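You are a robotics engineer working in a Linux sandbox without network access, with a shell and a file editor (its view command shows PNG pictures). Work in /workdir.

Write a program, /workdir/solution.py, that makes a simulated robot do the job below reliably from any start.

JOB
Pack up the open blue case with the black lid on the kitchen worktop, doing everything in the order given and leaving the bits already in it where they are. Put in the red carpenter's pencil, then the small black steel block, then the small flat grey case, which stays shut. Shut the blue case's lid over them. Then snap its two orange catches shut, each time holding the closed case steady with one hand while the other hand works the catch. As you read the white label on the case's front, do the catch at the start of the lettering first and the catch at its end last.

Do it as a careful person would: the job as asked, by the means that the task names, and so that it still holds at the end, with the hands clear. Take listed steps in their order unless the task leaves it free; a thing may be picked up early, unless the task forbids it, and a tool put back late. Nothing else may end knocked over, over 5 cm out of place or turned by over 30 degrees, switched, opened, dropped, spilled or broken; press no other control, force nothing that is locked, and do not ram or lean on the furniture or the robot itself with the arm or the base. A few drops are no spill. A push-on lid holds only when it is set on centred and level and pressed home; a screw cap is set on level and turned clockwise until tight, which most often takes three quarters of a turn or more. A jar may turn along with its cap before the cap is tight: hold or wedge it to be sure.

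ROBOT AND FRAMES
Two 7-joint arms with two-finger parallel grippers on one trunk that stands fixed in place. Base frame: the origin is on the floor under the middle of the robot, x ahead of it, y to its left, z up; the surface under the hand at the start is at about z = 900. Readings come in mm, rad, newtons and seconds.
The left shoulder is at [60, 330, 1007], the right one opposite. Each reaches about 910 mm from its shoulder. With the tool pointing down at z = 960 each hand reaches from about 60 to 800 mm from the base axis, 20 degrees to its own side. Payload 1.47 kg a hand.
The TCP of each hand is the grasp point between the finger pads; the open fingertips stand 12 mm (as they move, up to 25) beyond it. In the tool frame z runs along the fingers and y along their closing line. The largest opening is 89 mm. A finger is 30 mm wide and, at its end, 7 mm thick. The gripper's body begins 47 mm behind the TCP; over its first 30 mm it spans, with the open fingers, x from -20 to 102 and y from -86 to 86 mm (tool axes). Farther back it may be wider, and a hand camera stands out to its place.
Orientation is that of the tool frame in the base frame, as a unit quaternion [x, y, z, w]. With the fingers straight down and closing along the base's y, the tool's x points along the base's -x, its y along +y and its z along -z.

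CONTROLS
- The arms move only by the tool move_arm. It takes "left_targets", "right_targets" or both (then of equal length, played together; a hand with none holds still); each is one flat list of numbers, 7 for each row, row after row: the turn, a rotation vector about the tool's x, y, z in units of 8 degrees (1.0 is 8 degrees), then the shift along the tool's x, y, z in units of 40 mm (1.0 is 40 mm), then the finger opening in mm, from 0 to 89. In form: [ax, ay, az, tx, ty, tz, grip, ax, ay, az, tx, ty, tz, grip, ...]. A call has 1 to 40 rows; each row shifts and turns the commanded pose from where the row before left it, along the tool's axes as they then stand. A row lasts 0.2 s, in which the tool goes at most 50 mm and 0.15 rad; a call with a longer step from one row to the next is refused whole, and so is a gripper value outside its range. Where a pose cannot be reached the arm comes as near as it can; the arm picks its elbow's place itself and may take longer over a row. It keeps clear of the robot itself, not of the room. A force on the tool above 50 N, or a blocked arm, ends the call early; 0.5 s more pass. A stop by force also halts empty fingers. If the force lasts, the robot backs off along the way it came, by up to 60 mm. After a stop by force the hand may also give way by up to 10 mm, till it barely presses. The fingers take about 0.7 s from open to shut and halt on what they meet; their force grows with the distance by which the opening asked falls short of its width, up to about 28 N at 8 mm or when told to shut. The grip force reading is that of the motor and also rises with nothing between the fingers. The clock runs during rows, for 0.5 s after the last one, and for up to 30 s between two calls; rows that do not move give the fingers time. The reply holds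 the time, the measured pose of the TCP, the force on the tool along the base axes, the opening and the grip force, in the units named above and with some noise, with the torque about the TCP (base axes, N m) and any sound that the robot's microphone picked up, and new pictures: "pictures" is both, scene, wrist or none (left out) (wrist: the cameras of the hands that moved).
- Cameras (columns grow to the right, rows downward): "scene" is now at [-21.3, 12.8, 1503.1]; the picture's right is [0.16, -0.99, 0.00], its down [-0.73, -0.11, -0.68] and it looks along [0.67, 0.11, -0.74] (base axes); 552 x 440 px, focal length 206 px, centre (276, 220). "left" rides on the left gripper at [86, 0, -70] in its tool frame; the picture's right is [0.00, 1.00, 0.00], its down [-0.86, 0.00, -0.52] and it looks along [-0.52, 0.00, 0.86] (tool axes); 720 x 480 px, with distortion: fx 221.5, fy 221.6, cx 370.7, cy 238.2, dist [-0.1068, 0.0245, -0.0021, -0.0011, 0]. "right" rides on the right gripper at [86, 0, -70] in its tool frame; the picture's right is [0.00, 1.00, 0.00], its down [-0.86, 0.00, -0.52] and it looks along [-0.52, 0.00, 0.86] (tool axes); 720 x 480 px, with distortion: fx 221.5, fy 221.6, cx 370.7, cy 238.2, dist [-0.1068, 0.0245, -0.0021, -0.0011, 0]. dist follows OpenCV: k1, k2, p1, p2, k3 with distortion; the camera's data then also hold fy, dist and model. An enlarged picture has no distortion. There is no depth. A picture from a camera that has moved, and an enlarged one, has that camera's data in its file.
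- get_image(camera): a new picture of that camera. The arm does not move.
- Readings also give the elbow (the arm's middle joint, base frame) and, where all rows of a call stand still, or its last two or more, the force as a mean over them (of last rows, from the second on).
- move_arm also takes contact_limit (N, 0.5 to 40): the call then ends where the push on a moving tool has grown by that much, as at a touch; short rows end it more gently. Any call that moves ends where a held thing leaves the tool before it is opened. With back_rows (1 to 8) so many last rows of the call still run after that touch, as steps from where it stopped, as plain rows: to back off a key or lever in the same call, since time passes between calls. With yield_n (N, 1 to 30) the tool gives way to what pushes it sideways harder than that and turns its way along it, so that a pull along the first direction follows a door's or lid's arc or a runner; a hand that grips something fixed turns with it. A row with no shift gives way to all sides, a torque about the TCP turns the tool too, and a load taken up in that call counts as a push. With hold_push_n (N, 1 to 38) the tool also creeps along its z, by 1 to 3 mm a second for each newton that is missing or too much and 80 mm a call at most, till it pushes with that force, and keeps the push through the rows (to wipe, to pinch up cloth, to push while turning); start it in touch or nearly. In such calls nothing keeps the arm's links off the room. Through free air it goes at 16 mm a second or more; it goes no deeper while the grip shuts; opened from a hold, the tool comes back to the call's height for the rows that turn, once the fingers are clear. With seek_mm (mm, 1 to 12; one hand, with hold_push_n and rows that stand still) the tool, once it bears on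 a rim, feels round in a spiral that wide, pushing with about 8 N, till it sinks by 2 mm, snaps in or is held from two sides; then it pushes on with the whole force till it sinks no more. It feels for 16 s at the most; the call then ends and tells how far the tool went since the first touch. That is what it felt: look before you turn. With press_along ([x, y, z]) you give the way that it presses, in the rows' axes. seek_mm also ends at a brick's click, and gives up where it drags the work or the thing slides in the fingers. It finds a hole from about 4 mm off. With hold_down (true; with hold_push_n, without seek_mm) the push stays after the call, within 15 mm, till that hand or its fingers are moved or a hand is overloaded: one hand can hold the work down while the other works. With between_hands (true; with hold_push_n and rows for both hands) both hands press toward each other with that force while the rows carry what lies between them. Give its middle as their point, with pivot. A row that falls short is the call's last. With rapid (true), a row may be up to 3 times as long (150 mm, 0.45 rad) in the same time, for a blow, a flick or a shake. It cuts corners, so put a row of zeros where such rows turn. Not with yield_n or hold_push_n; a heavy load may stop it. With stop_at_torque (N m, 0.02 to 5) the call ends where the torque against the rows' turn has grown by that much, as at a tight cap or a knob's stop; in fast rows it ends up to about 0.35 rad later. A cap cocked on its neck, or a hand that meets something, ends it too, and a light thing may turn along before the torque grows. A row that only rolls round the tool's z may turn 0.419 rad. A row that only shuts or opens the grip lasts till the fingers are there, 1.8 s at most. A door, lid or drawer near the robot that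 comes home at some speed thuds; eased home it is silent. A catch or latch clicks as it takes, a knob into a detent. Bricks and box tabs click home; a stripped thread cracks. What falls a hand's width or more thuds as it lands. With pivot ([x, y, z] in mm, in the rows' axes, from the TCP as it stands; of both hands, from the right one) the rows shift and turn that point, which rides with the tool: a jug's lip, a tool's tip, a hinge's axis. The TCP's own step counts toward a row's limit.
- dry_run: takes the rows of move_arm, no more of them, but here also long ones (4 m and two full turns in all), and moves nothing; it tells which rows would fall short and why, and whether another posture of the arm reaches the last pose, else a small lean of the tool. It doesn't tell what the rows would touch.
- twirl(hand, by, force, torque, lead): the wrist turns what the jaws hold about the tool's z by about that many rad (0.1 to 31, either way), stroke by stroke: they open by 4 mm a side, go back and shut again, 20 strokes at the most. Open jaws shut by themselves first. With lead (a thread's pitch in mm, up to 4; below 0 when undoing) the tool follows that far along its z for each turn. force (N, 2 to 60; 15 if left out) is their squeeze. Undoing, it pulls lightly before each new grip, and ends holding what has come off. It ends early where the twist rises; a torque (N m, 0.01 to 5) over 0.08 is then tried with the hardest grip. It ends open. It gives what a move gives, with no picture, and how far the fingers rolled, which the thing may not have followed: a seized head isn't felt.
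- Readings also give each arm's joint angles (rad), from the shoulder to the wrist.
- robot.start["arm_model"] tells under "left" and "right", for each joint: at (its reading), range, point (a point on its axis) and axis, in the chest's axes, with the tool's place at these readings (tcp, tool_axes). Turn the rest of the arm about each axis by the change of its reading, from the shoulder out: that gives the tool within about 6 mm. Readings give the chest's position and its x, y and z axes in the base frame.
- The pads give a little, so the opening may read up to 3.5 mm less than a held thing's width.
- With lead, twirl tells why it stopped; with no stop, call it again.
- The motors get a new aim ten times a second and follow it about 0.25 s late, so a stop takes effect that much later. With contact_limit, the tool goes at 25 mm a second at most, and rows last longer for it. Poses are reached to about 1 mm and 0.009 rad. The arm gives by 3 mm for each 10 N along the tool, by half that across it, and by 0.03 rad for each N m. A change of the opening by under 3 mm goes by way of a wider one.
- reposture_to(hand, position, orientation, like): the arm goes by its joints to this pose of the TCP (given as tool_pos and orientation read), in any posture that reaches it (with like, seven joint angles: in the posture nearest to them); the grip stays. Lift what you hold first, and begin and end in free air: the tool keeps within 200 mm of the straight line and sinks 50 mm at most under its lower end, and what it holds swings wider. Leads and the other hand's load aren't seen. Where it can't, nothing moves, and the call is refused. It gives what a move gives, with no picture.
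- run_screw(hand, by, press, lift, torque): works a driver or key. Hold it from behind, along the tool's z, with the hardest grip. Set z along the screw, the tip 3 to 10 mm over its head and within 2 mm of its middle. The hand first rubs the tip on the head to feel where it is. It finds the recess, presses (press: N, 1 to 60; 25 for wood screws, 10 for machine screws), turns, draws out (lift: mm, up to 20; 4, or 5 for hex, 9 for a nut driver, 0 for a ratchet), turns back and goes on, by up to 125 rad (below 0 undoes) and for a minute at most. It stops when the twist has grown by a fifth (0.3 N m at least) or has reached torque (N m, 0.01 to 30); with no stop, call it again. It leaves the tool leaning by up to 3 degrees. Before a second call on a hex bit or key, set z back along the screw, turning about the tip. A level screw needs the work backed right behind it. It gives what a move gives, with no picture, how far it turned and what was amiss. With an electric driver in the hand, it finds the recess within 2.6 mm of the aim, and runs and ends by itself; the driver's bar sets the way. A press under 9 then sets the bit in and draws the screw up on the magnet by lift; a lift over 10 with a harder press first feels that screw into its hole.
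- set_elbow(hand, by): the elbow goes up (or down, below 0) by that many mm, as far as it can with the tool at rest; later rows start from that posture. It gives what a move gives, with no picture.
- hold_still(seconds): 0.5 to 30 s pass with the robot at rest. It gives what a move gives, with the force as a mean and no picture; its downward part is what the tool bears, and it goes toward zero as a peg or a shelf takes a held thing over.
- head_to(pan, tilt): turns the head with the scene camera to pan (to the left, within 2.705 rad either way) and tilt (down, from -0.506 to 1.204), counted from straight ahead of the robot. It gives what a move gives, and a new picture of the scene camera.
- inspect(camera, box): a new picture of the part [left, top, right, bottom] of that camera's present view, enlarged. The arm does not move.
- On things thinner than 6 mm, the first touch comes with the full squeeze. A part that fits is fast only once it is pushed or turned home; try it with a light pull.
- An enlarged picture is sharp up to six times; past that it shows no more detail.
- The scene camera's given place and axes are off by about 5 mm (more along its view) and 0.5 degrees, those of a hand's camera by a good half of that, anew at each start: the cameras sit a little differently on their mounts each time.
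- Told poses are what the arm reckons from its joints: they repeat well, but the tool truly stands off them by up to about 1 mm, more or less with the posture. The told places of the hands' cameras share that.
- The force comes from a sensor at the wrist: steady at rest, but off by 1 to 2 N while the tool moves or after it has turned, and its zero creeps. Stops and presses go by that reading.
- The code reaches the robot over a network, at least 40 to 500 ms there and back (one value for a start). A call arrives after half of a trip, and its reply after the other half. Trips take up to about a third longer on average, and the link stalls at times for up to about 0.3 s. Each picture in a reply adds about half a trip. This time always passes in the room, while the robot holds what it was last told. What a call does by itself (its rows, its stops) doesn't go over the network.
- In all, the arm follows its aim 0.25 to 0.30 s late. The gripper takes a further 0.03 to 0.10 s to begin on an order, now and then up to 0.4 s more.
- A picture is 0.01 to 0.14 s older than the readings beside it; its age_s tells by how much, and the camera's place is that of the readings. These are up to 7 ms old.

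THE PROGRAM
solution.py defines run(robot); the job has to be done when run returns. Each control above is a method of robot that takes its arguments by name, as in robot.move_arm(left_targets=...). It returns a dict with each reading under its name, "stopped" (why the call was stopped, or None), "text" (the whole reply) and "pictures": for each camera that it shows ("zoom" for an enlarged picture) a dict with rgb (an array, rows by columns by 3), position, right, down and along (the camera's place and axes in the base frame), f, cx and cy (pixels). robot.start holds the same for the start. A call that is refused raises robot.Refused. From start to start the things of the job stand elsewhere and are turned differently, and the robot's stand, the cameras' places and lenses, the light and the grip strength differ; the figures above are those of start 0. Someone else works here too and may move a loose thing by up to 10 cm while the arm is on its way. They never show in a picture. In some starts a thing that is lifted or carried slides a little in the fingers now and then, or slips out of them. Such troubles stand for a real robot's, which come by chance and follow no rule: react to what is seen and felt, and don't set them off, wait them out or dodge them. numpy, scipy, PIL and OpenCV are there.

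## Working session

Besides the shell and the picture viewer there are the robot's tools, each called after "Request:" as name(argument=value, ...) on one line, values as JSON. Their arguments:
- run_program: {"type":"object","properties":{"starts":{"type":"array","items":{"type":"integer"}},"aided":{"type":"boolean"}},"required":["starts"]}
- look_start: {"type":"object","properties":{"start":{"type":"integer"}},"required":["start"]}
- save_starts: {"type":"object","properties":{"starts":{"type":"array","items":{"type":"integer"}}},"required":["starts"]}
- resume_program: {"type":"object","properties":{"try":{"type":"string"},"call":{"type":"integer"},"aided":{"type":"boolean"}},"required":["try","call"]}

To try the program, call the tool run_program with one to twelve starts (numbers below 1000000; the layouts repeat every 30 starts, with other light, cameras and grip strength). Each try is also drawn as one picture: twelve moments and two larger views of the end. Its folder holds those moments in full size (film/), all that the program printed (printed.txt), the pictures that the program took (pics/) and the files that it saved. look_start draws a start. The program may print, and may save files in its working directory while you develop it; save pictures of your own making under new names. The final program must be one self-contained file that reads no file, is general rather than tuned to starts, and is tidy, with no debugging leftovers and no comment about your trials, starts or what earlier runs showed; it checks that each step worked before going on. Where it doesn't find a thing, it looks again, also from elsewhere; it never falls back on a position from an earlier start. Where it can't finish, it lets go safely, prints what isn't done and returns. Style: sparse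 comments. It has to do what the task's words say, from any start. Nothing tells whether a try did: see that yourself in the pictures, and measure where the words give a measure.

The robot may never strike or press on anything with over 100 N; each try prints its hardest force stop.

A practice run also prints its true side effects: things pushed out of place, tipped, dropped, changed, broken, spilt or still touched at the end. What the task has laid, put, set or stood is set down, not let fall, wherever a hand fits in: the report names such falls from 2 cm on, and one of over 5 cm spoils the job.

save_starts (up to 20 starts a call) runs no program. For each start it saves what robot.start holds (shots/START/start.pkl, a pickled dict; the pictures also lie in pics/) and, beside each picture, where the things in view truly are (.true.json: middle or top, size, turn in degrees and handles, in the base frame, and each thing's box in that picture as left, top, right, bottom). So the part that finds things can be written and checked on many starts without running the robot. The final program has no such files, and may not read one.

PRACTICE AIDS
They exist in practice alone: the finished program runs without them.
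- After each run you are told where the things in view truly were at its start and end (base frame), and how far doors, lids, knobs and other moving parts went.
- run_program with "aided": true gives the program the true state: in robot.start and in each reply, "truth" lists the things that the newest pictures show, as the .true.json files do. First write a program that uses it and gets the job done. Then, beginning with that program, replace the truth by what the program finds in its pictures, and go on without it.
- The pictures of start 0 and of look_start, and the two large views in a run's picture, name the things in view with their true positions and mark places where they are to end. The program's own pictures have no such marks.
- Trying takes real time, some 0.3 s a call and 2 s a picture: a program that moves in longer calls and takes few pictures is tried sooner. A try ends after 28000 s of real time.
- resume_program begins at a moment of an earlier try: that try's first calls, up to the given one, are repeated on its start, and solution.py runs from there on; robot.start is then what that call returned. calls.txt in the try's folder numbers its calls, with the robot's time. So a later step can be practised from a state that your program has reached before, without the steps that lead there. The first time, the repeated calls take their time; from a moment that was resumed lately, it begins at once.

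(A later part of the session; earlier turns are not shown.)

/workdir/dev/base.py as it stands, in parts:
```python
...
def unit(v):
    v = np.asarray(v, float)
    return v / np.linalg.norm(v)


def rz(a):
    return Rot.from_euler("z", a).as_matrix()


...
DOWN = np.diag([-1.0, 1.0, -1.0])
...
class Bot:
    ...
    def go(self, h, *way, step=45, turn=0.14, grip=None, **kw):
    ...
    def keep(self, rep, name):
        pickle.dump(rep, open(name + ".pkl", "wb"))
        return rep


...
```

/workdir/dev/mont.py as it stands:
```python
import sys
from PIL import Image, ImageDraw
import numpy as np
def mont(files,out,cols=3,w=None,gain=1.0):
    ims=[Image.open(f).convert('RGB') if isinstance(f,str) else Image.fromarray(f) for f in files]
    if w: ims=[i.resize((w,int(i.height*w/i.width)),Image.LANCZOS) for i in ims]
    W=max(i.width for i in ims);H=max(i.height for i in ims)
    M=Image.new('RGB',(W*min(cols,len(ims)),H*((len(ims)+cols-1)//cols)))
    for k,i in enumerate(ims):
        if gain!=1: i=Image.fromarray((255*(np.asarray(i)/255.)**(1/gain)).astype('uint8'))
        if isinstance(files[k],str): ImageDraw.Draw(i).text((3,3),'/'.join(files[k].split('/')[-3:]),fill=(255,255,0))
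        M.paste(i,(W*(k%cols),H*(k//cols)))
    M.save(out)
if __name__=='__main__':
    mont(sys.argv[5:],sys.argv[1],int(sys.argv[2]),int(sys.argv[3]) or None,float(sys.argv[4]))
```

View /workdir/dev/m.png

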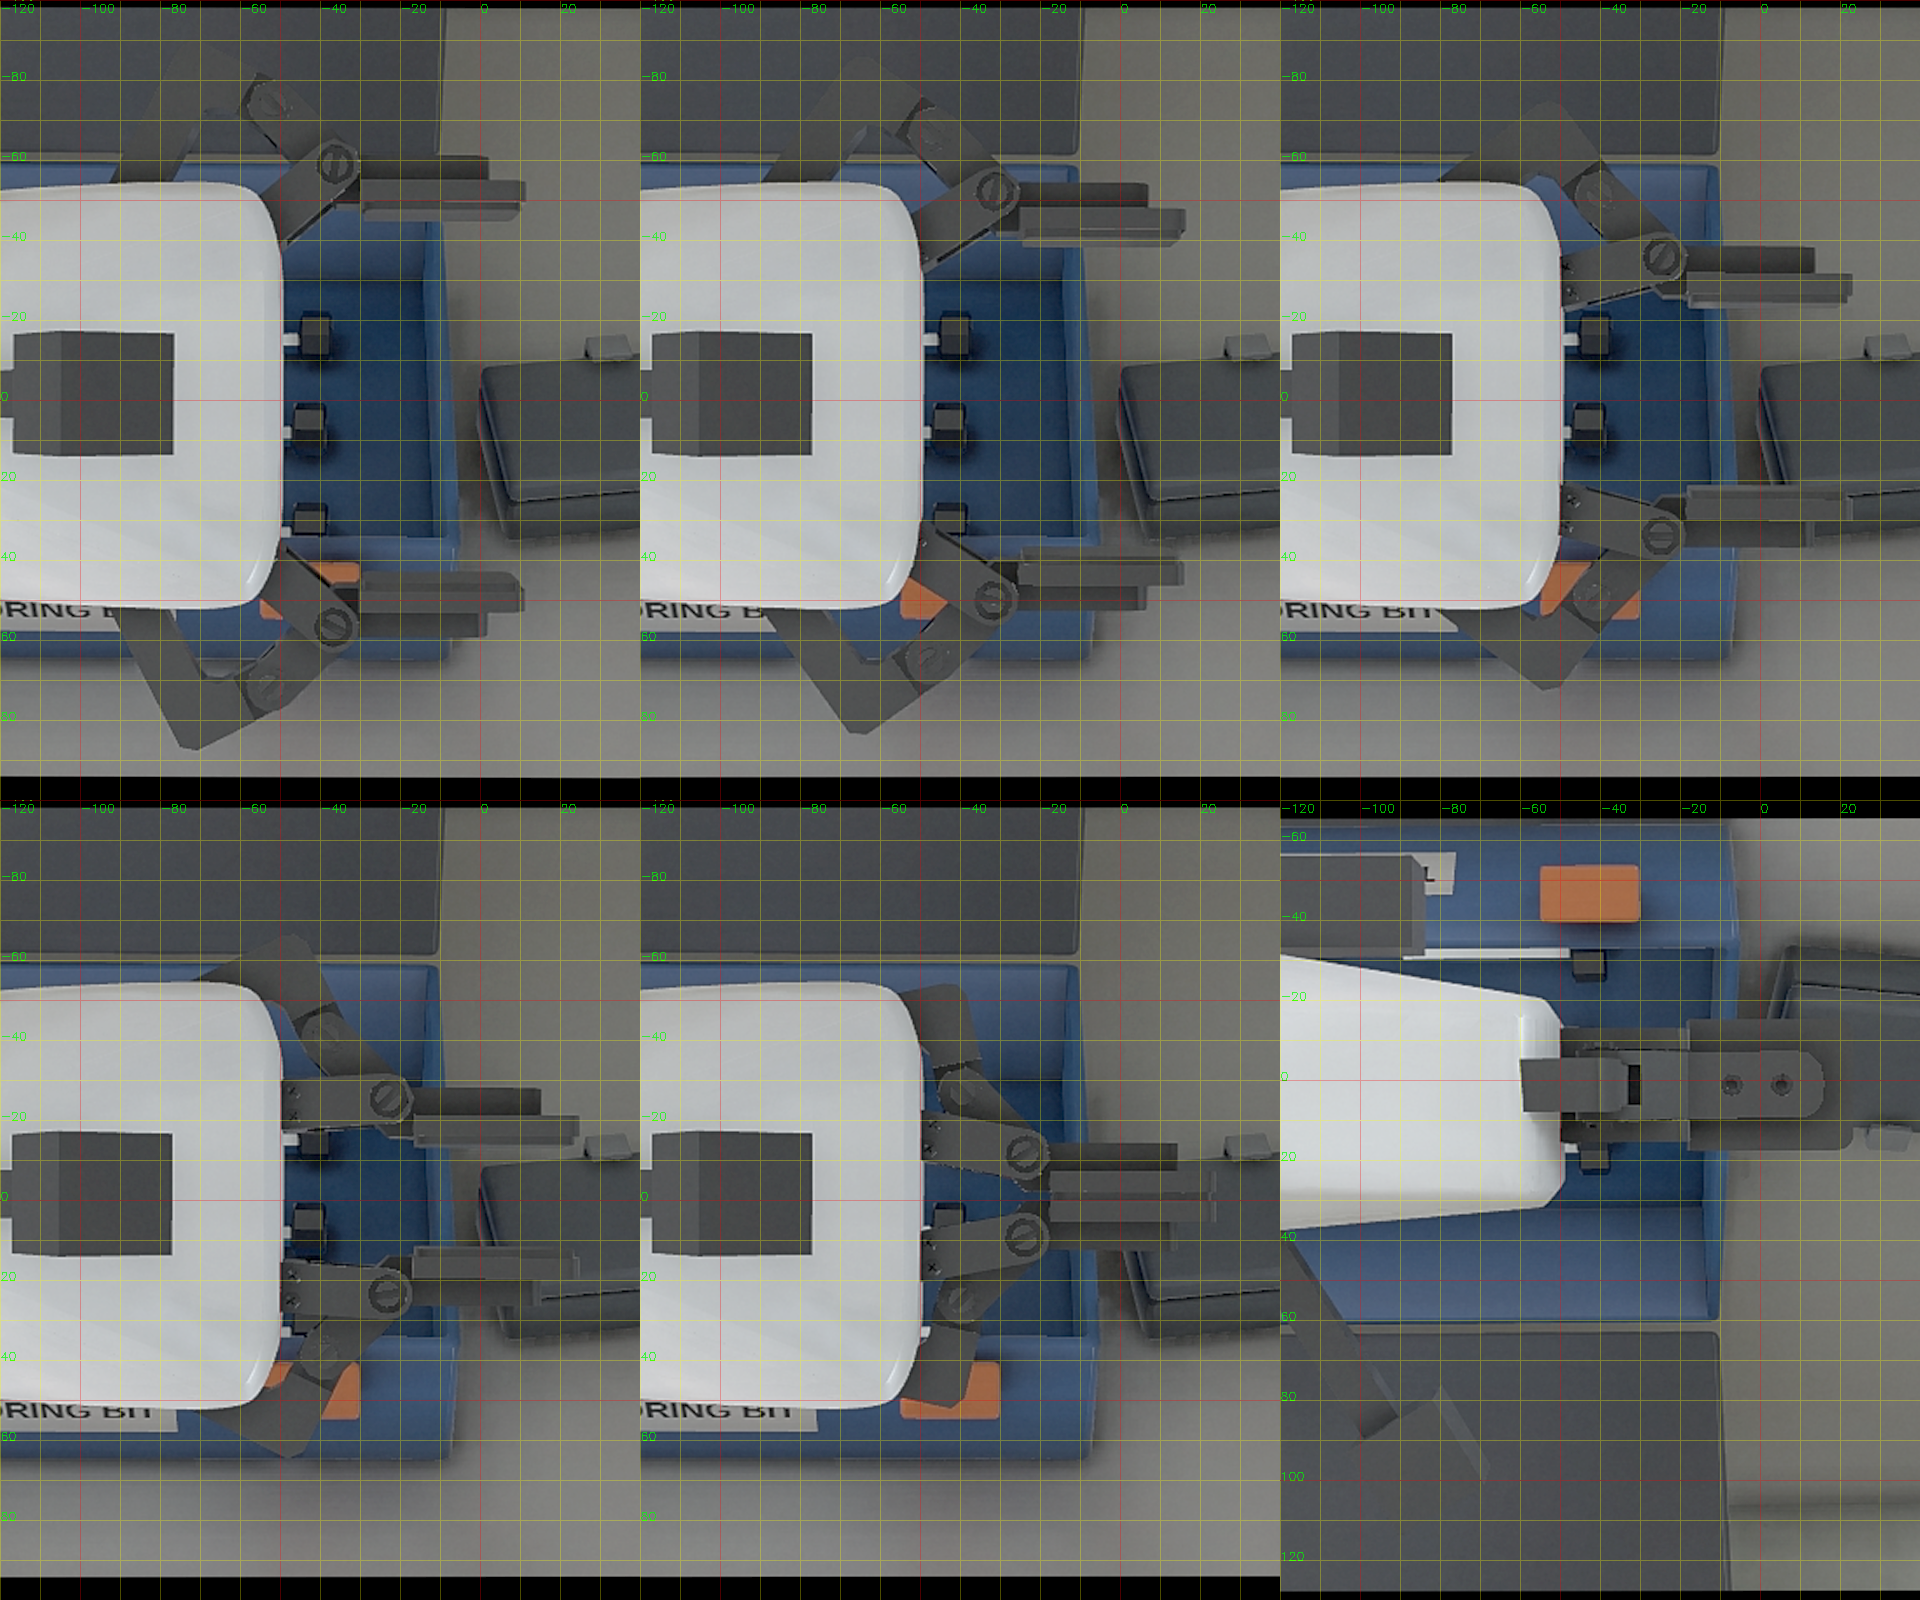

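View /workdir/dev/m2.png

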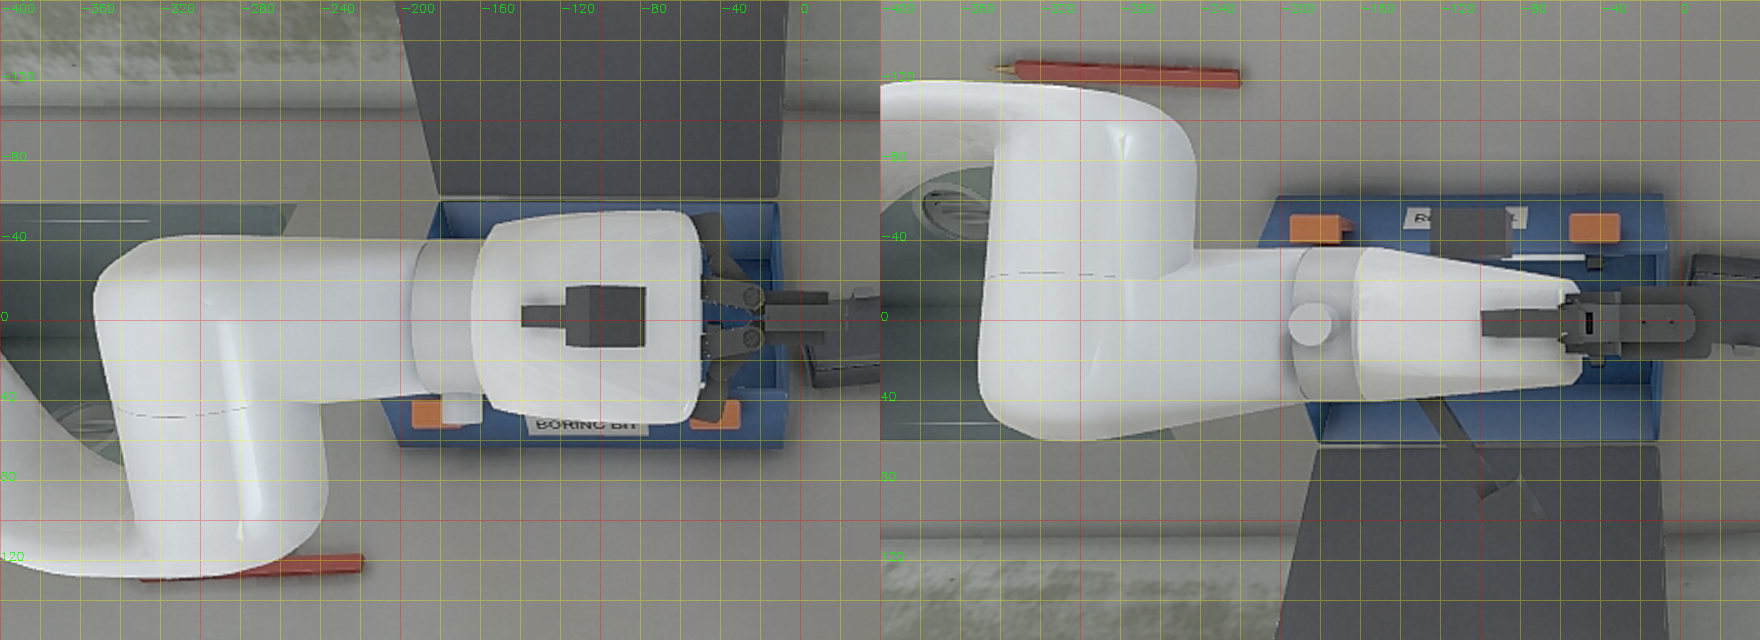

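```bash
cd /workdir; cat > dev/e3.py <<'E'

def still(b, h, grip, n=5, **kw):
    b.grip[h] = grip
    b.s = b.r.move_arm(**{h + "_targets": [0, 0, 0, 0, 0, 0, grip] * n}, **kw)

def tr(b):
    print("   ", [(t["name"], t.get("now"), t["centre"]) for t in b.s["truth"] if t["name"] in ("boring bit case lid", "left case catch", "right case catch")], [l for l in b.s["text"].split("\n") if "sound" in l or "heard" in l])

def run(robot):
    b = Bot(robot)
    b.go("right", ([350, -300, 1200], DOWN))
    b.go("left", ([450, 330, 1150], rz(90 * D) @ DOWN), grip=50)
    def at(a, y, r=190):
        a = a * D
        x = np.array([-np.cos(a), 0, np.sin(a)])
        z = np.array([0, -1.0, 0])
        return np.array([650, y, 974]) + r * x, np.c_[x, np.cross(z, x), z]
    b.go("left", at(95, 310), pictures="both")
    b.keep(b.s, "side")
    b.go("left", at(95, 250), step=15, pictures="both")
    tr(b)
    for a in (85, 75, 65, 55, 45, 35, 25, 15):
        b.go("left", at(a + 5, 250), at(a, 250), step=8, pictures="scene")
        tr(b)
        print(robot.hold_still(seconds=1)["left_contact_force"])
    b.go("left", at(15, 300), step=10, pictures="both")
    print(b.s["text"])
    tr(b)
E
cat dev/base.py dev/e3.py > solution.py
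```

```text
(no output)
```

Request:
run_program(starts=[0], aided=true)

```text
start 0: the program ran to its end; ended at 46 s after 21 calls; force stops 0; side effects: none; picture: runs/007_start0/film.png
truly, at the start (base frame, mm): carpenter pencil middle [325.0, 335.0, 904.0], turned 93.0 degrees; boring bit case top [540.0, 102.0, 905.0], turned -90.0 degrees; steel spacer middle [475.0, -271.0, 909.0], turned 170.0 degrees; driver bit case middle [532.0, -122.0, 911.0], turned 97.0 degrees; boring bit case lid middle [662.0, 102.0, 1085.0], turned to 95.0 degrees (shut 0.0, open 105.0); boring bit case middle [540.0, 102.0, 935.0], turned -90.0 degrees; left case catch middle [408.0, 198.0, 966.0], turned to 45.0 degrees (shut 0.0, open 80.0); right case catch middle [408.0, 6.0, 966.0], turned to 45.0 degrees (shut 0.0, open 80.0); work glove middle [643.0, -199.0, 1463.0]; driver bit case lid middle [532.0, -122.0, 929.0], turned to -0.0 degrees (shut 0.0, open 105.0)
truly, at the end (base frame, mm): carpenter pencil middle [325.0, 335.0, 904.0], turned 93.0 degrees; steel spacer middle [475.0, -271.0, 909.0], turned 170.0 degrees; driver bit case middle [532.0, -122.0, 911.0], turned 97.0 degrees; boring bit case lid middle [539.0, 103.0, 977.0], turned to -0.0 degrees (shut 0.0, open 105.0); boring bit case middle [540.0, 103.0, 935.0], turned -90.0 degrees; left case catch middle [409.0, 199.0, 966.0], turned to 45.1 degrees (shut 0.0, open 80.0); right case catch middle [408.0, 7.0, 966.0], turned to 45.1 degrees (shut 0.0, open 80.0); driver bit case lid middle [532.0, -122.0, 929.0], turned to -0.0 degrees (shut 0.0, open 105.0); driver bit case catch middle [569.0, -117.0, 928.0], turned to -0.0 degrees (shut 0.0, open 80.0); work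 glove middle [643.0, -199.0, 1463.0]; screw clamp middle [599.0, 338.0, 1471.0], turned -90.0 degrees
truly, parts that move: boring bit case lid turns from 0 (shut) to 105 (open) degrees: 95 at the start, -0 to 95 on the way, -0 at the end; left case catch turns from 0 (shut) to 80 (open) degrees: 45 at the start, 45 to 45.1 on the way, 45.1 at the end; right case catch turns from 0 (shut) to 80 (open) degrees: 45 at the start, 45 to 45.1 on the way, 45.1 at the end; driver bit case lid turns from 0 (shut) to 105 (open) degrees: -0 at the start, -0 to -0 on the way, -0 at the end; clamp pad slides from -12 (shut) to 8 (open) mm: 0.1 at the start, 0.1 to 0.1 on the way, 0.1 at the end; clamp arm slides from -31 (shut) to 55 (open) mm: 0 at the start, 0 to 0 on the way, 0 at the end; driver bit case catch turns from 0 (shut) to 80 (open) degrees: -0 at the start, -0 to -0 on the way, -0 at the end
 q [0.096, 0.204, -0.541, 1.998, 1.395, 1.983, -3.023] el [166.0, 346.9, 1285.0]
    [('boring bit case lid', 38.9, [565.0, 102.0, 1046.0]), ('left case catch', 45.1, [408.0, 198.0, 966.0]), ('right case catch', 45.1, [408.0, 6.0, 966.0])] []
[-0.8, 0.4, -0.1]
left t 34.1 at [494.6, 250.2, 1083.2] want [ 494.4  250.  1083. ] F [-0.6, 0.1, -0.3] gap 49.9 q [-1.667, 0.798, 1.534, 2.154, 0.81, 1.279, -2.965] el [92.2, 545.0, 1209.9]
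    [('boring bit case lid', 29.0, [554.0, 102.0, 1030.0]), ('left case catch', 45.1, [408.0, 198.0, 966.0]), ('right case catch', 45.1, [408.0, 6.0, 966.0])] []
[-0.5, 0.6, -0.5]
left t 37.9 at [478.1, 249.5, 1053.9] want [ 477.8  250.  1054.3] F [-0.2, 0.3, -0.6] gap 49.9 q [-1.71, 1.038, 1.583, 2.251, 0.592, 1.126, -3.061] el [76.9, 587.1, 1156.1]
    [('boring bit case lid', 18.8, [546.0, 102.0, 1012.0]), ('left case catch', 45.1, [408.0, 198.0, 966.0]), ('right case catch', 45.1, [408.0, 6.0, 966.0])] []
[-0.4, 0.6, -0.7]
left t 41.7 at [466.6, 250.6, 1024.4] want [ 466.5  250.  1023.2] F [0.7, -0.6, -0.9] gap 49.9 q [-1.738, 1.339, 1.583, 2.328, 0.279, 0.997, -3.063] el [64.1, 619.9, 1074.9]
    [('boring bit case lid', 9.2, [541.0, 102.0, 994.0]), ('left case catch', 45.1, [408.0, 198.0, 966.0]), ('right case catch', 45.1, [408.0, 6.0, 966.0])] []
[0.2, 0.4, -0.3]
left t 45.3 at [466.5, 299.7, 1023.7] want [ 466.5  300.  1023.2] F [-0.4, -0.4, 0.7] gap 49.9 q [-1.789, 1.482, 1.593, 2.241, 0.098, 1.117, -2.92] el [47.9, 626.1, 1034.1]
time_s: 45.3
left_tool_pos: [466.5, 299.7, 1023.7]
left_orientation: [-0.093, 0.702, -0.7, -0.091]
left_contact_force: [-0.4, -0.4, 0.7]
left_torque: [0.0, 0.03, -0.07]
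left_finger_gap: 49.9
left_gripper_force: 0.0
left_joint angles: [-1.789, 1.482, 1.593, 2.241, 0.098, 1.117, -2.92]
left_elbow: [47.9, 626.1, 1034.1]
right_tool_pos: [350.0, -298.9, 1200.8]
right_orientation: [0.0, 1.0, 0.0, 0.0]
right_contact_force: [0.1, 0.1, -0.1]
right_torque: [-0.02, 0.01, 0.0]
right_finger_gap: 88.8
right_gripper_force: 0.1
right_joint angles: [0.532, -0.538, -0.253, 1.831, -0.133, 1.833, -2.862]
right_elbow: [-25.1, -395.1, 1284.9]
left joints allow a turn about the tool's z of: [0.524, -6.283]
chest position: [0.2, 0.0, 1007.1]
chest axes: [[1.0, 0.0, 0.0], [0.0, 1.0, 0.0], [0.0, 0.0, 1.0]]
head pan, tilt: [0.157, 0.827]
heard: thud
    [('boring bit case lid', -0.0, [539.0, 103.0, 977.0]), ('left case catch', 45.1, [409.0, 199.0, 966.0]), ('right case catch', 45.1, [408.0, 7.0, 966.0])] ['heard: thud']
```

```bash
cd /workdir; cat runs/007_start0/printed.txt | cut -c1-260
```

```text
right t 2.7 at [350.0, -298.8, 1200.1] want [ 350 -300 1200] F [0.1, 0.0, 0.1] gap 88.8 q [0.532, -0.539, -0.253, 1.834, -0.134, 1.829, -2.862] el [-26.2, -396.0, 1284.0]
left t 5.8 at [450.2, 331.3, 1149.1] want [ 450  330 1150] F [-0.4, 0.7, 0.7] gap 49.9 q [0.49, -0.284, -0.4, 1.782, -0.106, 1.625, -1.47] el [38.0, 365.1, 1301.9]
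left t 9.1 at [666.4, 309.5, 1164.9] want [ 666.6  310.  1163.3] F [-0.5, 0.6, 0.1] gap 49.9 q [-0.148, 0.74, -0.457, 1.124, 1.735, 2.128, -1.759] el [285.9, 387.0, 1192.1]
left t 10.9 at [667.1, 249.4, 1163.1] want [ 666.6  250.  1163.3] F [-0.8, 0.5, 0.5] gap 49.9 q [-0.026, 0.639, -0.438, 1.281, 1.698, 2.011, -1.81] el [271.9, 358.0, 1213.9]
    [('boring bit case lid', 95.0, [662.0, 102.0, 1085.0]), ('left case catch', 45.0, [408.0, 198.0, 966.0]), ('right case catch', 45.0, [408.0, 6.0, 966.0])] []
left t 13.1 at [633.5, 250.3, 1162.8] want [ 633.4  250.  1163.3] F [0.1, 0.3, 0.2] gap 49.9 q [0.007, 0.513, -0.459, 1.461, 1.627, 2.014, -2.04] el [244.8, 352.0, 1239.1]
    [('boring bit case lid', 89.6, [652.0, 102.0, 1085.0]), ('left case catch', 45.0, [408.0, 198.0, 966.0]), ('right case catch', 45.0, [408.0, 6.0, 966.0])] []
[-0.6, 0.4, 0.5]
left t 16.9 at [600.0, 250.2, 1158.7] want [ 600.8  250.  1157.5] F [-0.5, -0.2, 0.8] gap 49.9 q [0.066, 0.421, -0.522, 1.609, 1.58, 2.037, -2.285] el [223.1, 345.1, 1256.1]
    [('boring bit case lid', 79.4, [632.0, 102.0, 1084.0]), ('left case catch', 45.0, [408.0, 198.0, 966.0]), ('right case catch', 45.0, [408.0, 6.0, 966.0])] []
[-0.6, 0.1, 0.5]
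left t 20.7 at [570.3, 249.4, 1145.9] want [ 569.7  250.  1146.2] F [-0.4, 0.5, 0.5] gap 49.9 q [0.087, 0.332, -0.531, 1.756, 1.515, 2.019, -2.532] el [200.0, 345.1, 1269.0]
    [('boring bit case lid', 68.5, [612.0, 102.0, 1078.0]), ('left case catch', 45.0, [408.0, 198.0, 966.0]), ('right case catch', 45.0, [408.0, 6.0, 966.0])] []
[-1.1, 0.3, 0.5]
left t 24.6 at [540.6, 250.3, 1129.8] want [ 541.   250.  1129.6] F [-1.5, 0.3, 0.7] gap 49.9 q [0.098, 0.253, -0.539, 1.887, 1.445, 1.998, -2.772] el [179.0, 346.0, 1278.9]
    [('boring bit case lid', 48.9, [579.0, 102.0, 1060.0]), ('left case catch', 45.0, [408.0, 198.0, 966.0]), ('right case catch', 45.0, [408.0, 6.0, 966.0])] []
[-1.4, 0.0, 0.6]
left t 28.4 at [515.8, 250.3, 1107.9] want [ 515.6  250.  1108.4] F [-1.1, -0.5, 0.2] gap 49.9 q [0.096, 0.204, -0.541, 1.998, 1.395, 1.983, -3.023] el [166.0, 346.9, 1285.0]
    [('boring bit case lid', 38.9, [565.0, 102.0, 1046.0]), ('left case catch', 45.1, [408.0, 198.0, 966.0]), ('right case catch', 45.1, [408.0, 6.0, 966.0])] []
[-0.8, 0.4, -0.1]
left t 34.1 at [494.6, 250.2, 1083.2] want [ 494.4  250.  1083. ] F [-0.6, 0.1, -0.3] gap 49.9 q [-1.667, 0.798, 1.534, 2.154, 0.81, 1.279, -2.965] el [92.2, 545.0, 1209.9]
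    [('boring bit case lid', 29.0, [554.0, 102.0, 1030.0]), ('left case catch', 45.1, [408.0, 198.0, 966.0]), ('right case catch', 45.1, [408.0, 6.0, 966.0])] []
[-0.5, 0.6, -0.5]
left t 37.9 at [478.1, 249.5, 1053.9] want [ 477.8  250.  1054.3] F [-0.2, 0.3, -0.6] gap 49.9 q [-1.71, 1.038, 1.583, 2.251, 0.592, 1.126, -3.061] el [76.9, 587.1, 1156.1]
    [('boring bit case lid', 18.8, [546.0, 102.0, 1012.0]), ('left case catch', 45.1, [408.0, 198.0, 966.0]), ('right case catch', 45.1, [408.0, 6.0, 966.0])] []
[-0.4, 0.6, -0.7]
left t 41.7 at [466.6, 250.6, 1024.4] want [ 466.5  250.  1023.2] F [0.7, -0.6, -0.9] gap 49.9 q [-1.738, 1.339, 1.583, 2.328, 0.279, 0.997, -3.063] el [64.1, 619.9, 1074.9]
    [('boring bit case lid', 9.2, [541.0, 102.0, 994.0]), ('left case catch', 45.1, [408.0, 198.0, 966.0]), ('right case catch', 45.1, [408.0, 6.0, 966.0])] []
[0.2, 0.4, -0.3]
left t 45.3 at [466.5, 299.7, 1023.7] want [ 466.5  300.  1023.2] F [-0.4, -0.4, 0.7] gap 49.9 q [-1.789, 1.482, 1.593, 2.241, 0.098, 1.117, -2.92] el [47.9, 626.1, 1034.1]
time_s: 45.3
left_tool_pos: [466.5, 299.7, 1023.7]
left_orientation: [-0.093, 0.702, -0.7, -0.091]
left_contact_force: [-0.4, -0.4, 0.7]
left_torque: [0.0, 0.03, -0.07]
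left_finger_gap: 49.9
left_gripper_force: 0.0
left_joint angles: [-1.789, 1.482, 1.593, 2.241, 0.098, 1.117, -2.92]
left_elbow: [47.9, 626.1, 1034.1]
right_tool_pos: [350.0, -298.9, 1200.8]
right_orientation: [0.0, 1.0, 0.0, 0.0]
right_contact_force: [0.1, 0.1, -0.1]
right_torque: [-0.02, 0.01, 0.0]
right_finger_gap: 88.8
right_gripper_force: 0.1
right_joint angles: [0.532, -0.538, -0.253, 1.831, -0.133, 1.833, -2.862]
right_elbow: [-25.1, -395.1, 1284.9]
left joints allow a turn about the tool's z of: [0.524, -6.283]
chest position: [0.2, 0.0, 1007.1]
chest axes: [[1.0, 0.0, 0.0], [0.0, 1.0, 0.0], [0.0, 0.0, 1.0]]
head pan, tilt: [0.157, 0.827]
heard: thud
    [('boring bit case lid', -0.0, [539.0, 103.0, 977.0]), ('left case catch', 45.1, [409.0, 199.0, 966.0]), ('right case catch', 45.1, [408.0, 7.0, 966.0])] ['heard: thud']
```

```bash
cd /workdir; python3 -c "
from PIL import Image
W=Image.new('RGB',(440*5,230*6))
for s in range(30):
    W.paste(Image.open(f'shots/{s}/pics/000_right.png').crop((150,130,590,360)),(440*(s%5),230*(s//5)))
W.save('dev/m.png')
"; python3 dev/mont.py dev/m2.png 3 0 1.3 runs/005_start0/pics/003_scene.png runs/007_start0/pics/003_left.png runs/007_start0/pics/004_scene.png runs/007_start0/pics/021_left.png runs/007_start0/pics/021_scene.png runs/007_start0/pics/013_scene.png
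```

```text
Traceback (most recent call last):
  File "/workdir/dev/mont.py", line 15, in <module>
    mont(sys.argv[5:],sys.argv[1],int(sys.argv[2]),int(sys.argv[3]) or None,float(sys.argv[4]))
    ~~~~^^^^^^^^^^^^^^^^^^^^^^^^^^^^^^^^^^^^^^^^^^^^^^^^^^^^^^^^^^^^^^^^^^^^^^^^^^^^^^^^^^^^^^^
  File "/workdir/dev/mont.py", line 5, in mont
    ims=[Image.open(f).convert('RGB') if isinstance(f,str) else Image.fromarray(f) for f in files]
         ~~~~~~~~~~^^^
FileNotFoundError: [Errno 2] No such file or directory: 'runs/007_start0/pics/003_left.png'
```

View /workdir/dev/m.png

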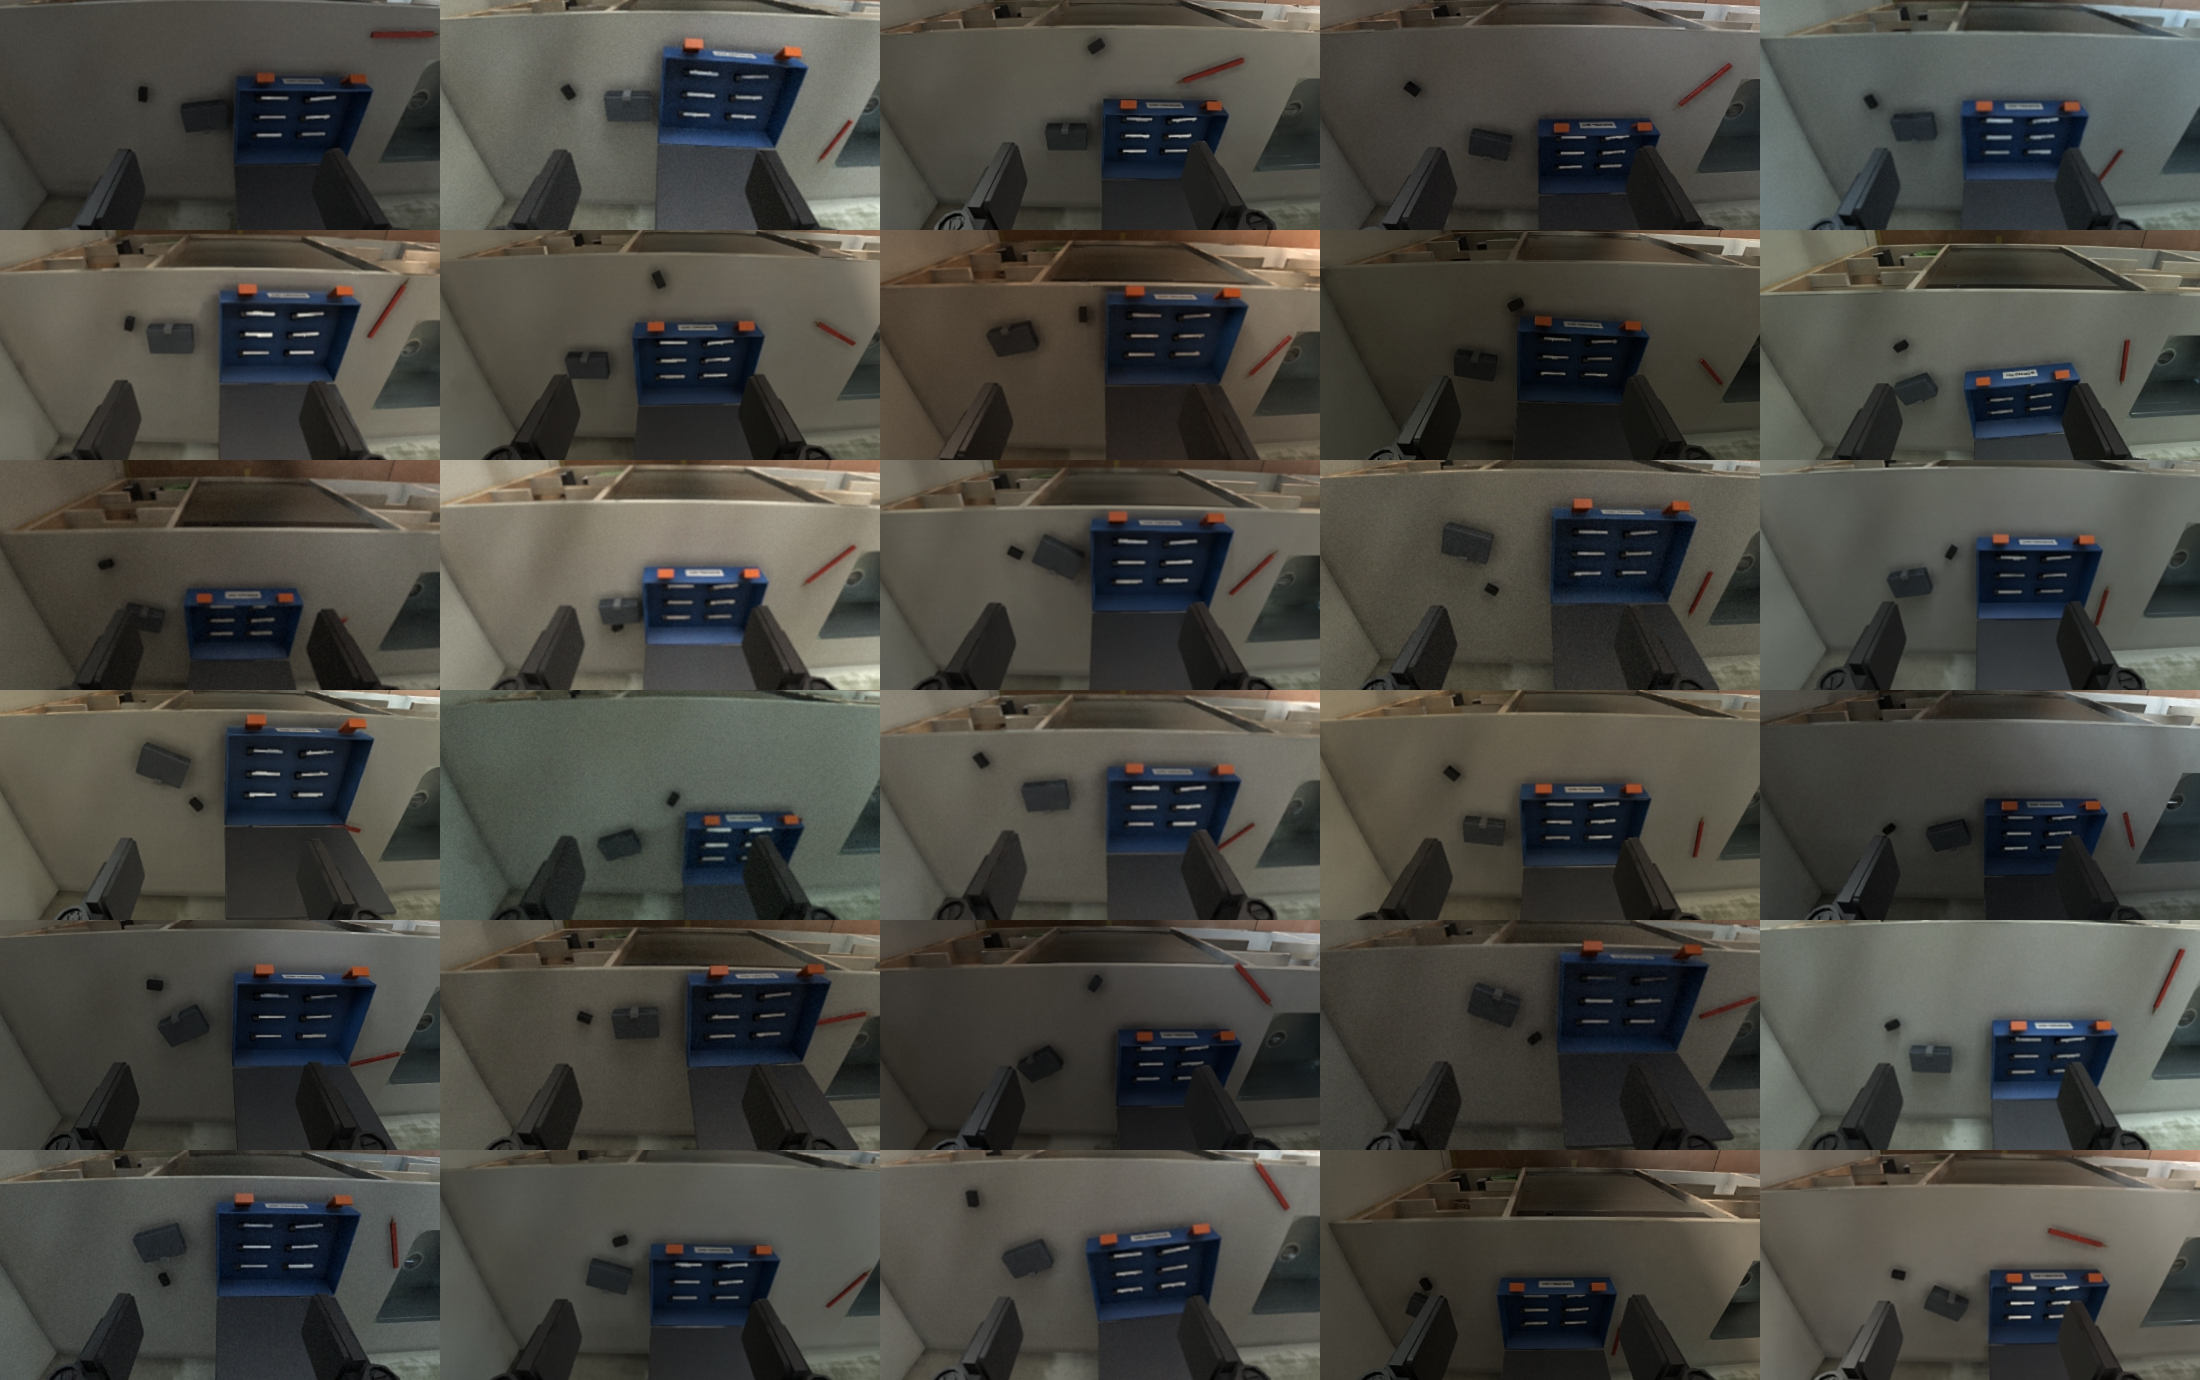

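View /workdir/dev/m2.png

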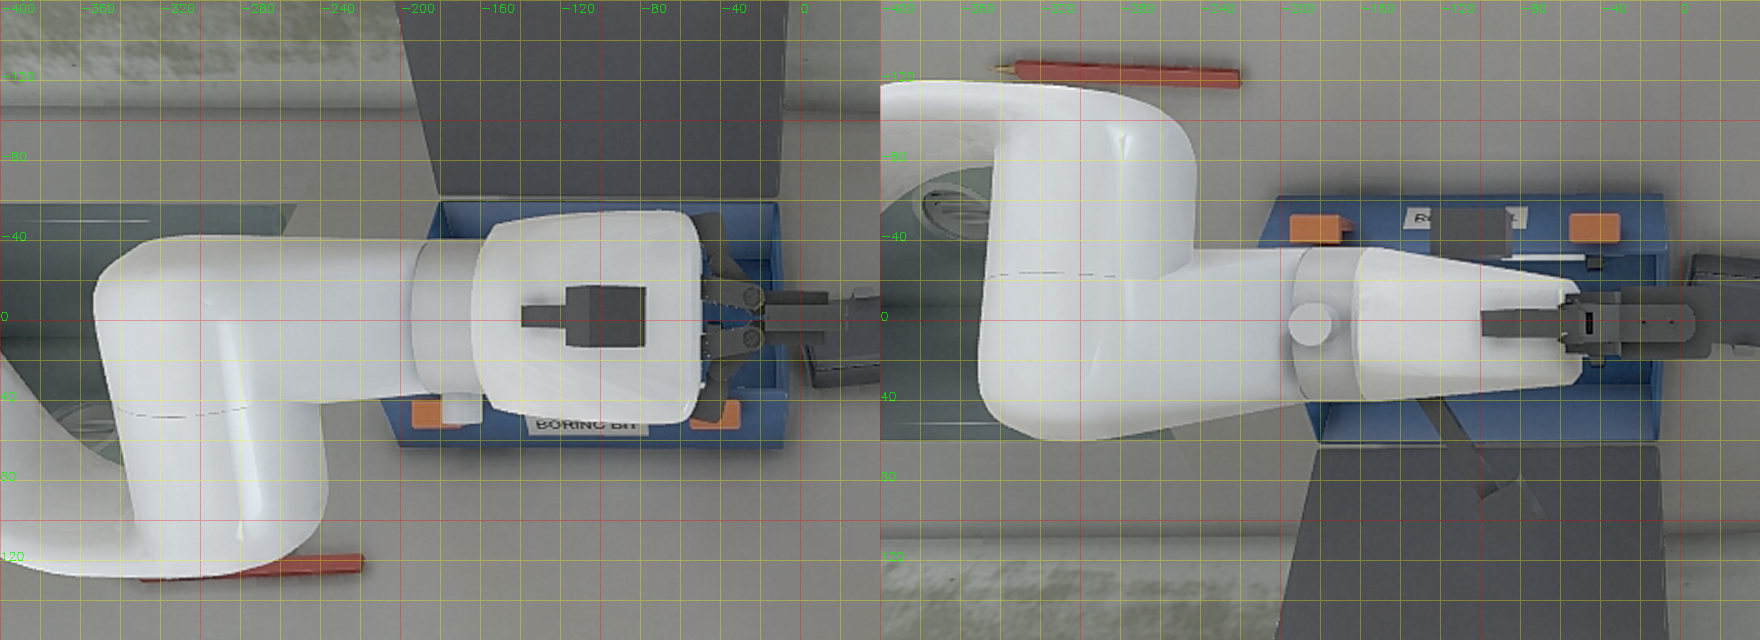

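```bash
cd /workdir; ls runs/007_start0/pics/*.png | xargs -n1 basename | tr '\n' ' '; R=runs/007_start0/pics; python3 dev/mont.py dev/m2.png 3 0 1.3 runs/005_start0/pics/003_scene.png $(ls $R/*_left.png | tail -3) $(ls $R/*_scene.png | sed -n '3p;$p')
```

```text
000_left.png 000_right.png 000_scene.png 004_left.png 004_scene.png 005_left.png 005_scene.png 006_scene.png 008_scene.png 010_scene.png 012_scene.png 014_scene.png 016_scene.png 018_scene.png 020_scene.png 022_left.png 022_scene.png 
```

View /workdir/dev/m2.png

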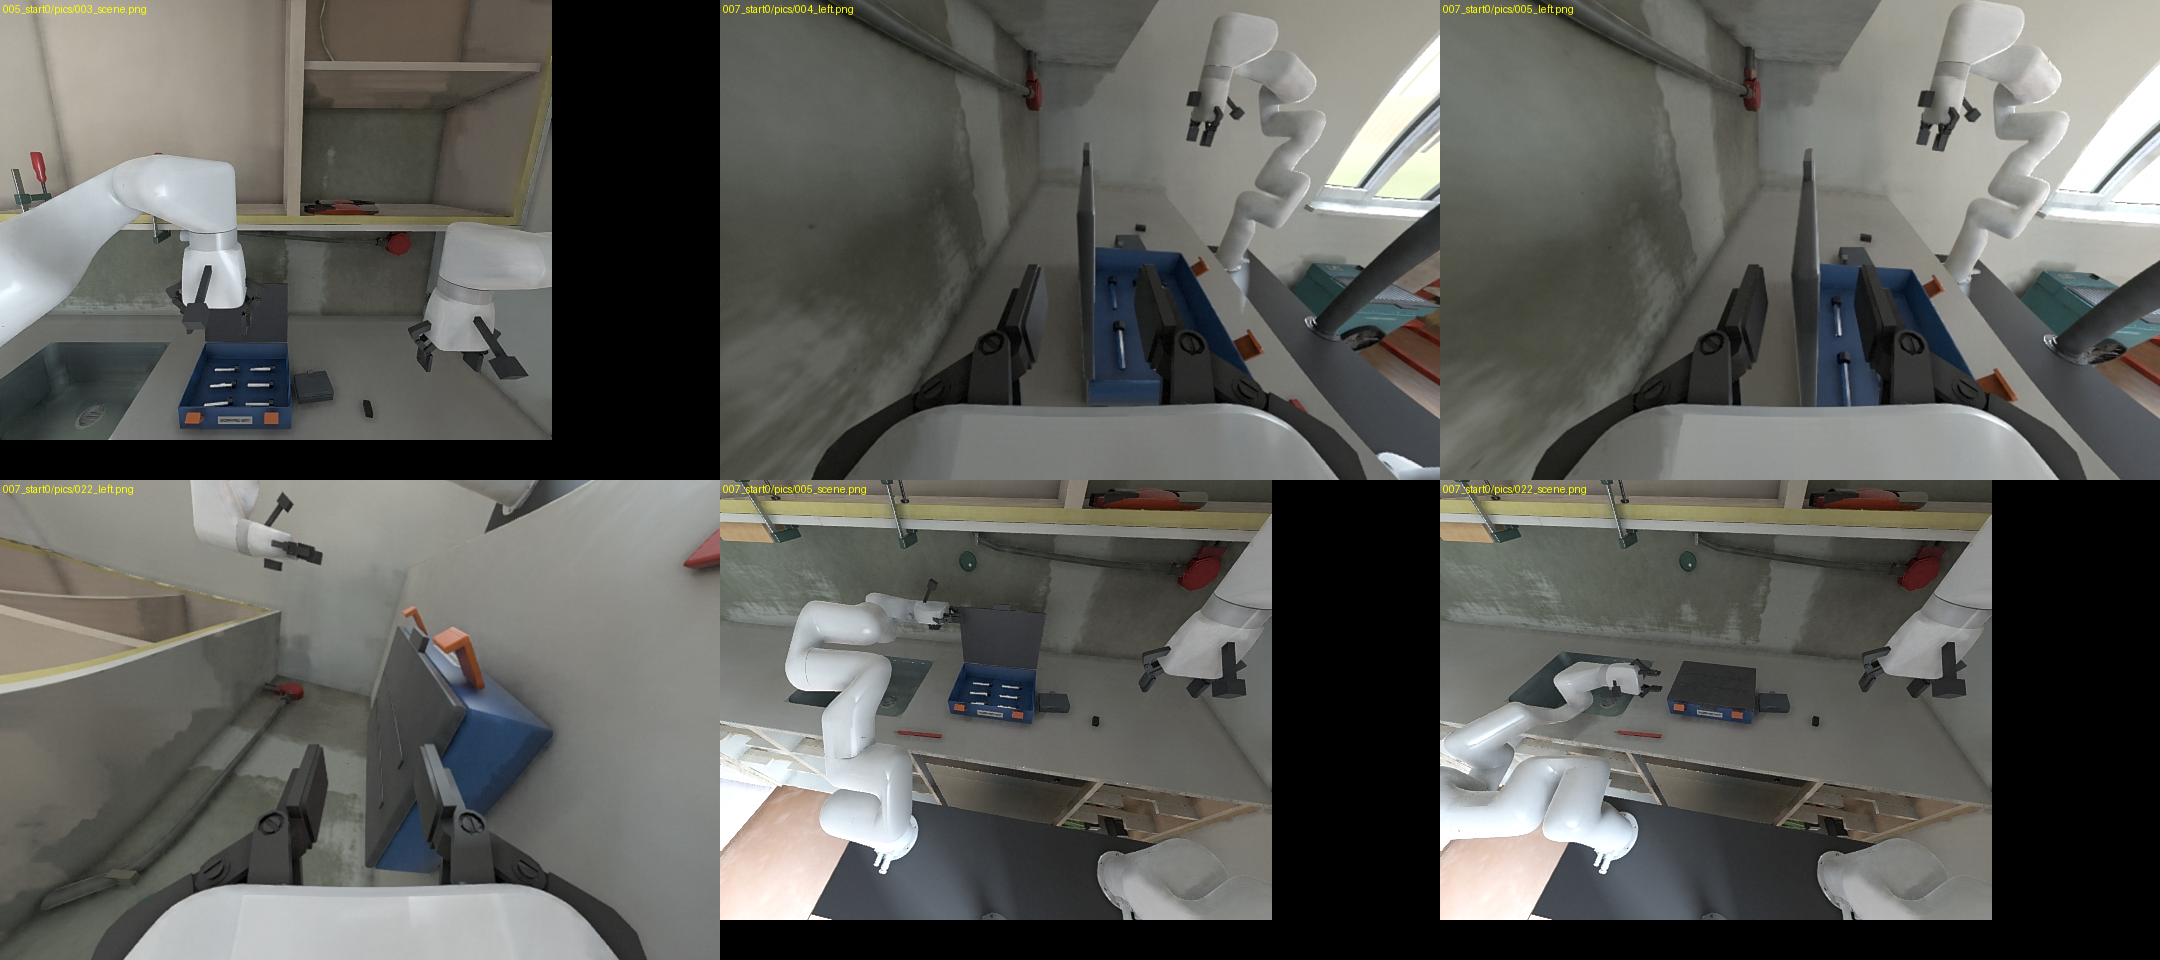

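```bash
cd /workdir; cat > dev/e4.py <<'E'

def still(b, h, grip, n=5, **kw):
    b.grip[h] = grip
    b.s = b.r.move_arm(**{h + "_targets": [0, 0, 0, 0, 0, 0, grip] * n}, **kw)

def tr(b):
    print("   ", [(t["name"][-9:], t.get("now"), t["centre"]) for t in b.s["truth"] if t["name"] in ("boring bit case lid", "left case catch", "right case catch")], [l for l in b.s["text"].split("\n") if "sound" in l or "heard" in l])

def frame(z, x):
    z = unit(z); y = unit(np.cross(z, x))
    return np.c_[np.cross(y, z), y, z]

def run(robot):
    b = Bot(robot)
    O = np.array([540, 102, 900.])
    def L(a, r, v, n=3):
        a = a * D
        return O + [110, v, 74] + r * np.array([-np.cos(a), 0, np.sin(a)]) + n * np.array([np.sin(a), 0, np.cos(a)])
    RS = rz(10 * D) @ frame([1, 0, -1], [0, 0, 1])
    b.go("right", ([350, -200, 1200], rz(-90 * D) @ DOWN), ([330, -100, 1150], rz(-170 * D) @ DOWN), ([330, 30, 1080], RS), grip=0, pictures="wrist")
    b.keep(b.s, "front")
    b.go("left", ([450, 330, 1150], rz(90 * D) @ DOWN), ([450, 330, 1130], rz(170 * D) @ DOWN), grip=89)
    z = unit([0.34, -0.94, -0.15])
    def at(a, back=0, r=180):
        return L(a, r, 150) - back * z, frame(z, [np.cos(a * D), 0, -np.sin(a * D)])
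    b.go("left", at(30, 70), at(95, 70), pictures="both")
    b.keep(b.s, "side")
    b.go("left", at(95, 0), step=15, pictures="both")
    tr(b)
    b.go("left", *[at(a) for a in range(90, 29, -5)], step=12, grip=36, pictures="both")
    tr(b)
    def sup(a, dz=0, back=0):
        return L(a, 244, 0, 0) + [-back, 0, dz] - RS @ [15.5, 0, 0], RS
    b.go("right", sup(22, -10, 50), pictures="wrist")
    b.keep(b.s, "tab")
    b.go("right", sup(22, -10), sup(22), step=10, pictures="both")
    b.keep(b.s, "tab2")
    tr(b)
    b.go("left", at(22), step=6, pictures="both")
    tr(b)
    b.go("left", at(22, 70), step=15, pictures="both", grip=50)
    tr(b)
    b.go("right", *[sup(a) for a in range(20, 3, -4)], step=6, pictures="both")
    tr(b)
    b.go("right", sup(0), sup(0, -10), step=3, pictures="both")
    tr(b)
    b.go("right", sup(0, -10, 30), sup(0, 60, 60), step=15, pictures="both")
    b.keep(b.s, "shut")
    tr(b)
    RH = rz(-120 * D) @ DOWN
    b.go("right", (O + [-50, -70, 160], RH), pictures="both")
    b.keep(b.s, "top")
    b.go("right", (O + [-50, -70, 115], RH))
    b.go("right", (O + [-50, -70, 95], RH), step=2, contact_limit=3)
    still(b, "right", 0, hold_push_n=25, hold_down=True)
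    print(b.s["text"])
    RC = rz(-10 * D) @ frame([1, 0, -1], [0, 0, 1])
    def push(a, out=0, r=27):
        a = a * D
        return O + [-115, 96, 48] + r * np.array([-np.sin(a), 0, np.cos(a)]) + (2 + out) * np.array([-np.cos(a), 0, -np.sin(a)]) - RC @ [14, 0, 23], RC
    b.go("left", ([330, 260, 1060], RC), push(45, 40), grip=0, pictures="both")
    b.keep(b.s, "catch")
    for a, o in ((45, 0), (35, 0), (25, 0), (15, 0), (10, 0), (5, 0), (0, 0), (0, -2), (0, -4)):
        b.go("left", push(a, o), step=3, pictures="wrist", contact_limit=35)
        tr(b)
    b.go("left", push(0, 40), step=15, pictures="both")
    b.keep(b.s, "catch2")
    tr(b)
    print(b.s["text"])
    b.go("right", (O + [-50, -70, 160], RH), pictures="both")
    b.keep(b.s, "top2")
E
cat dev/base.py dev/e4.py > solution.py
```

```text
(no output)
```

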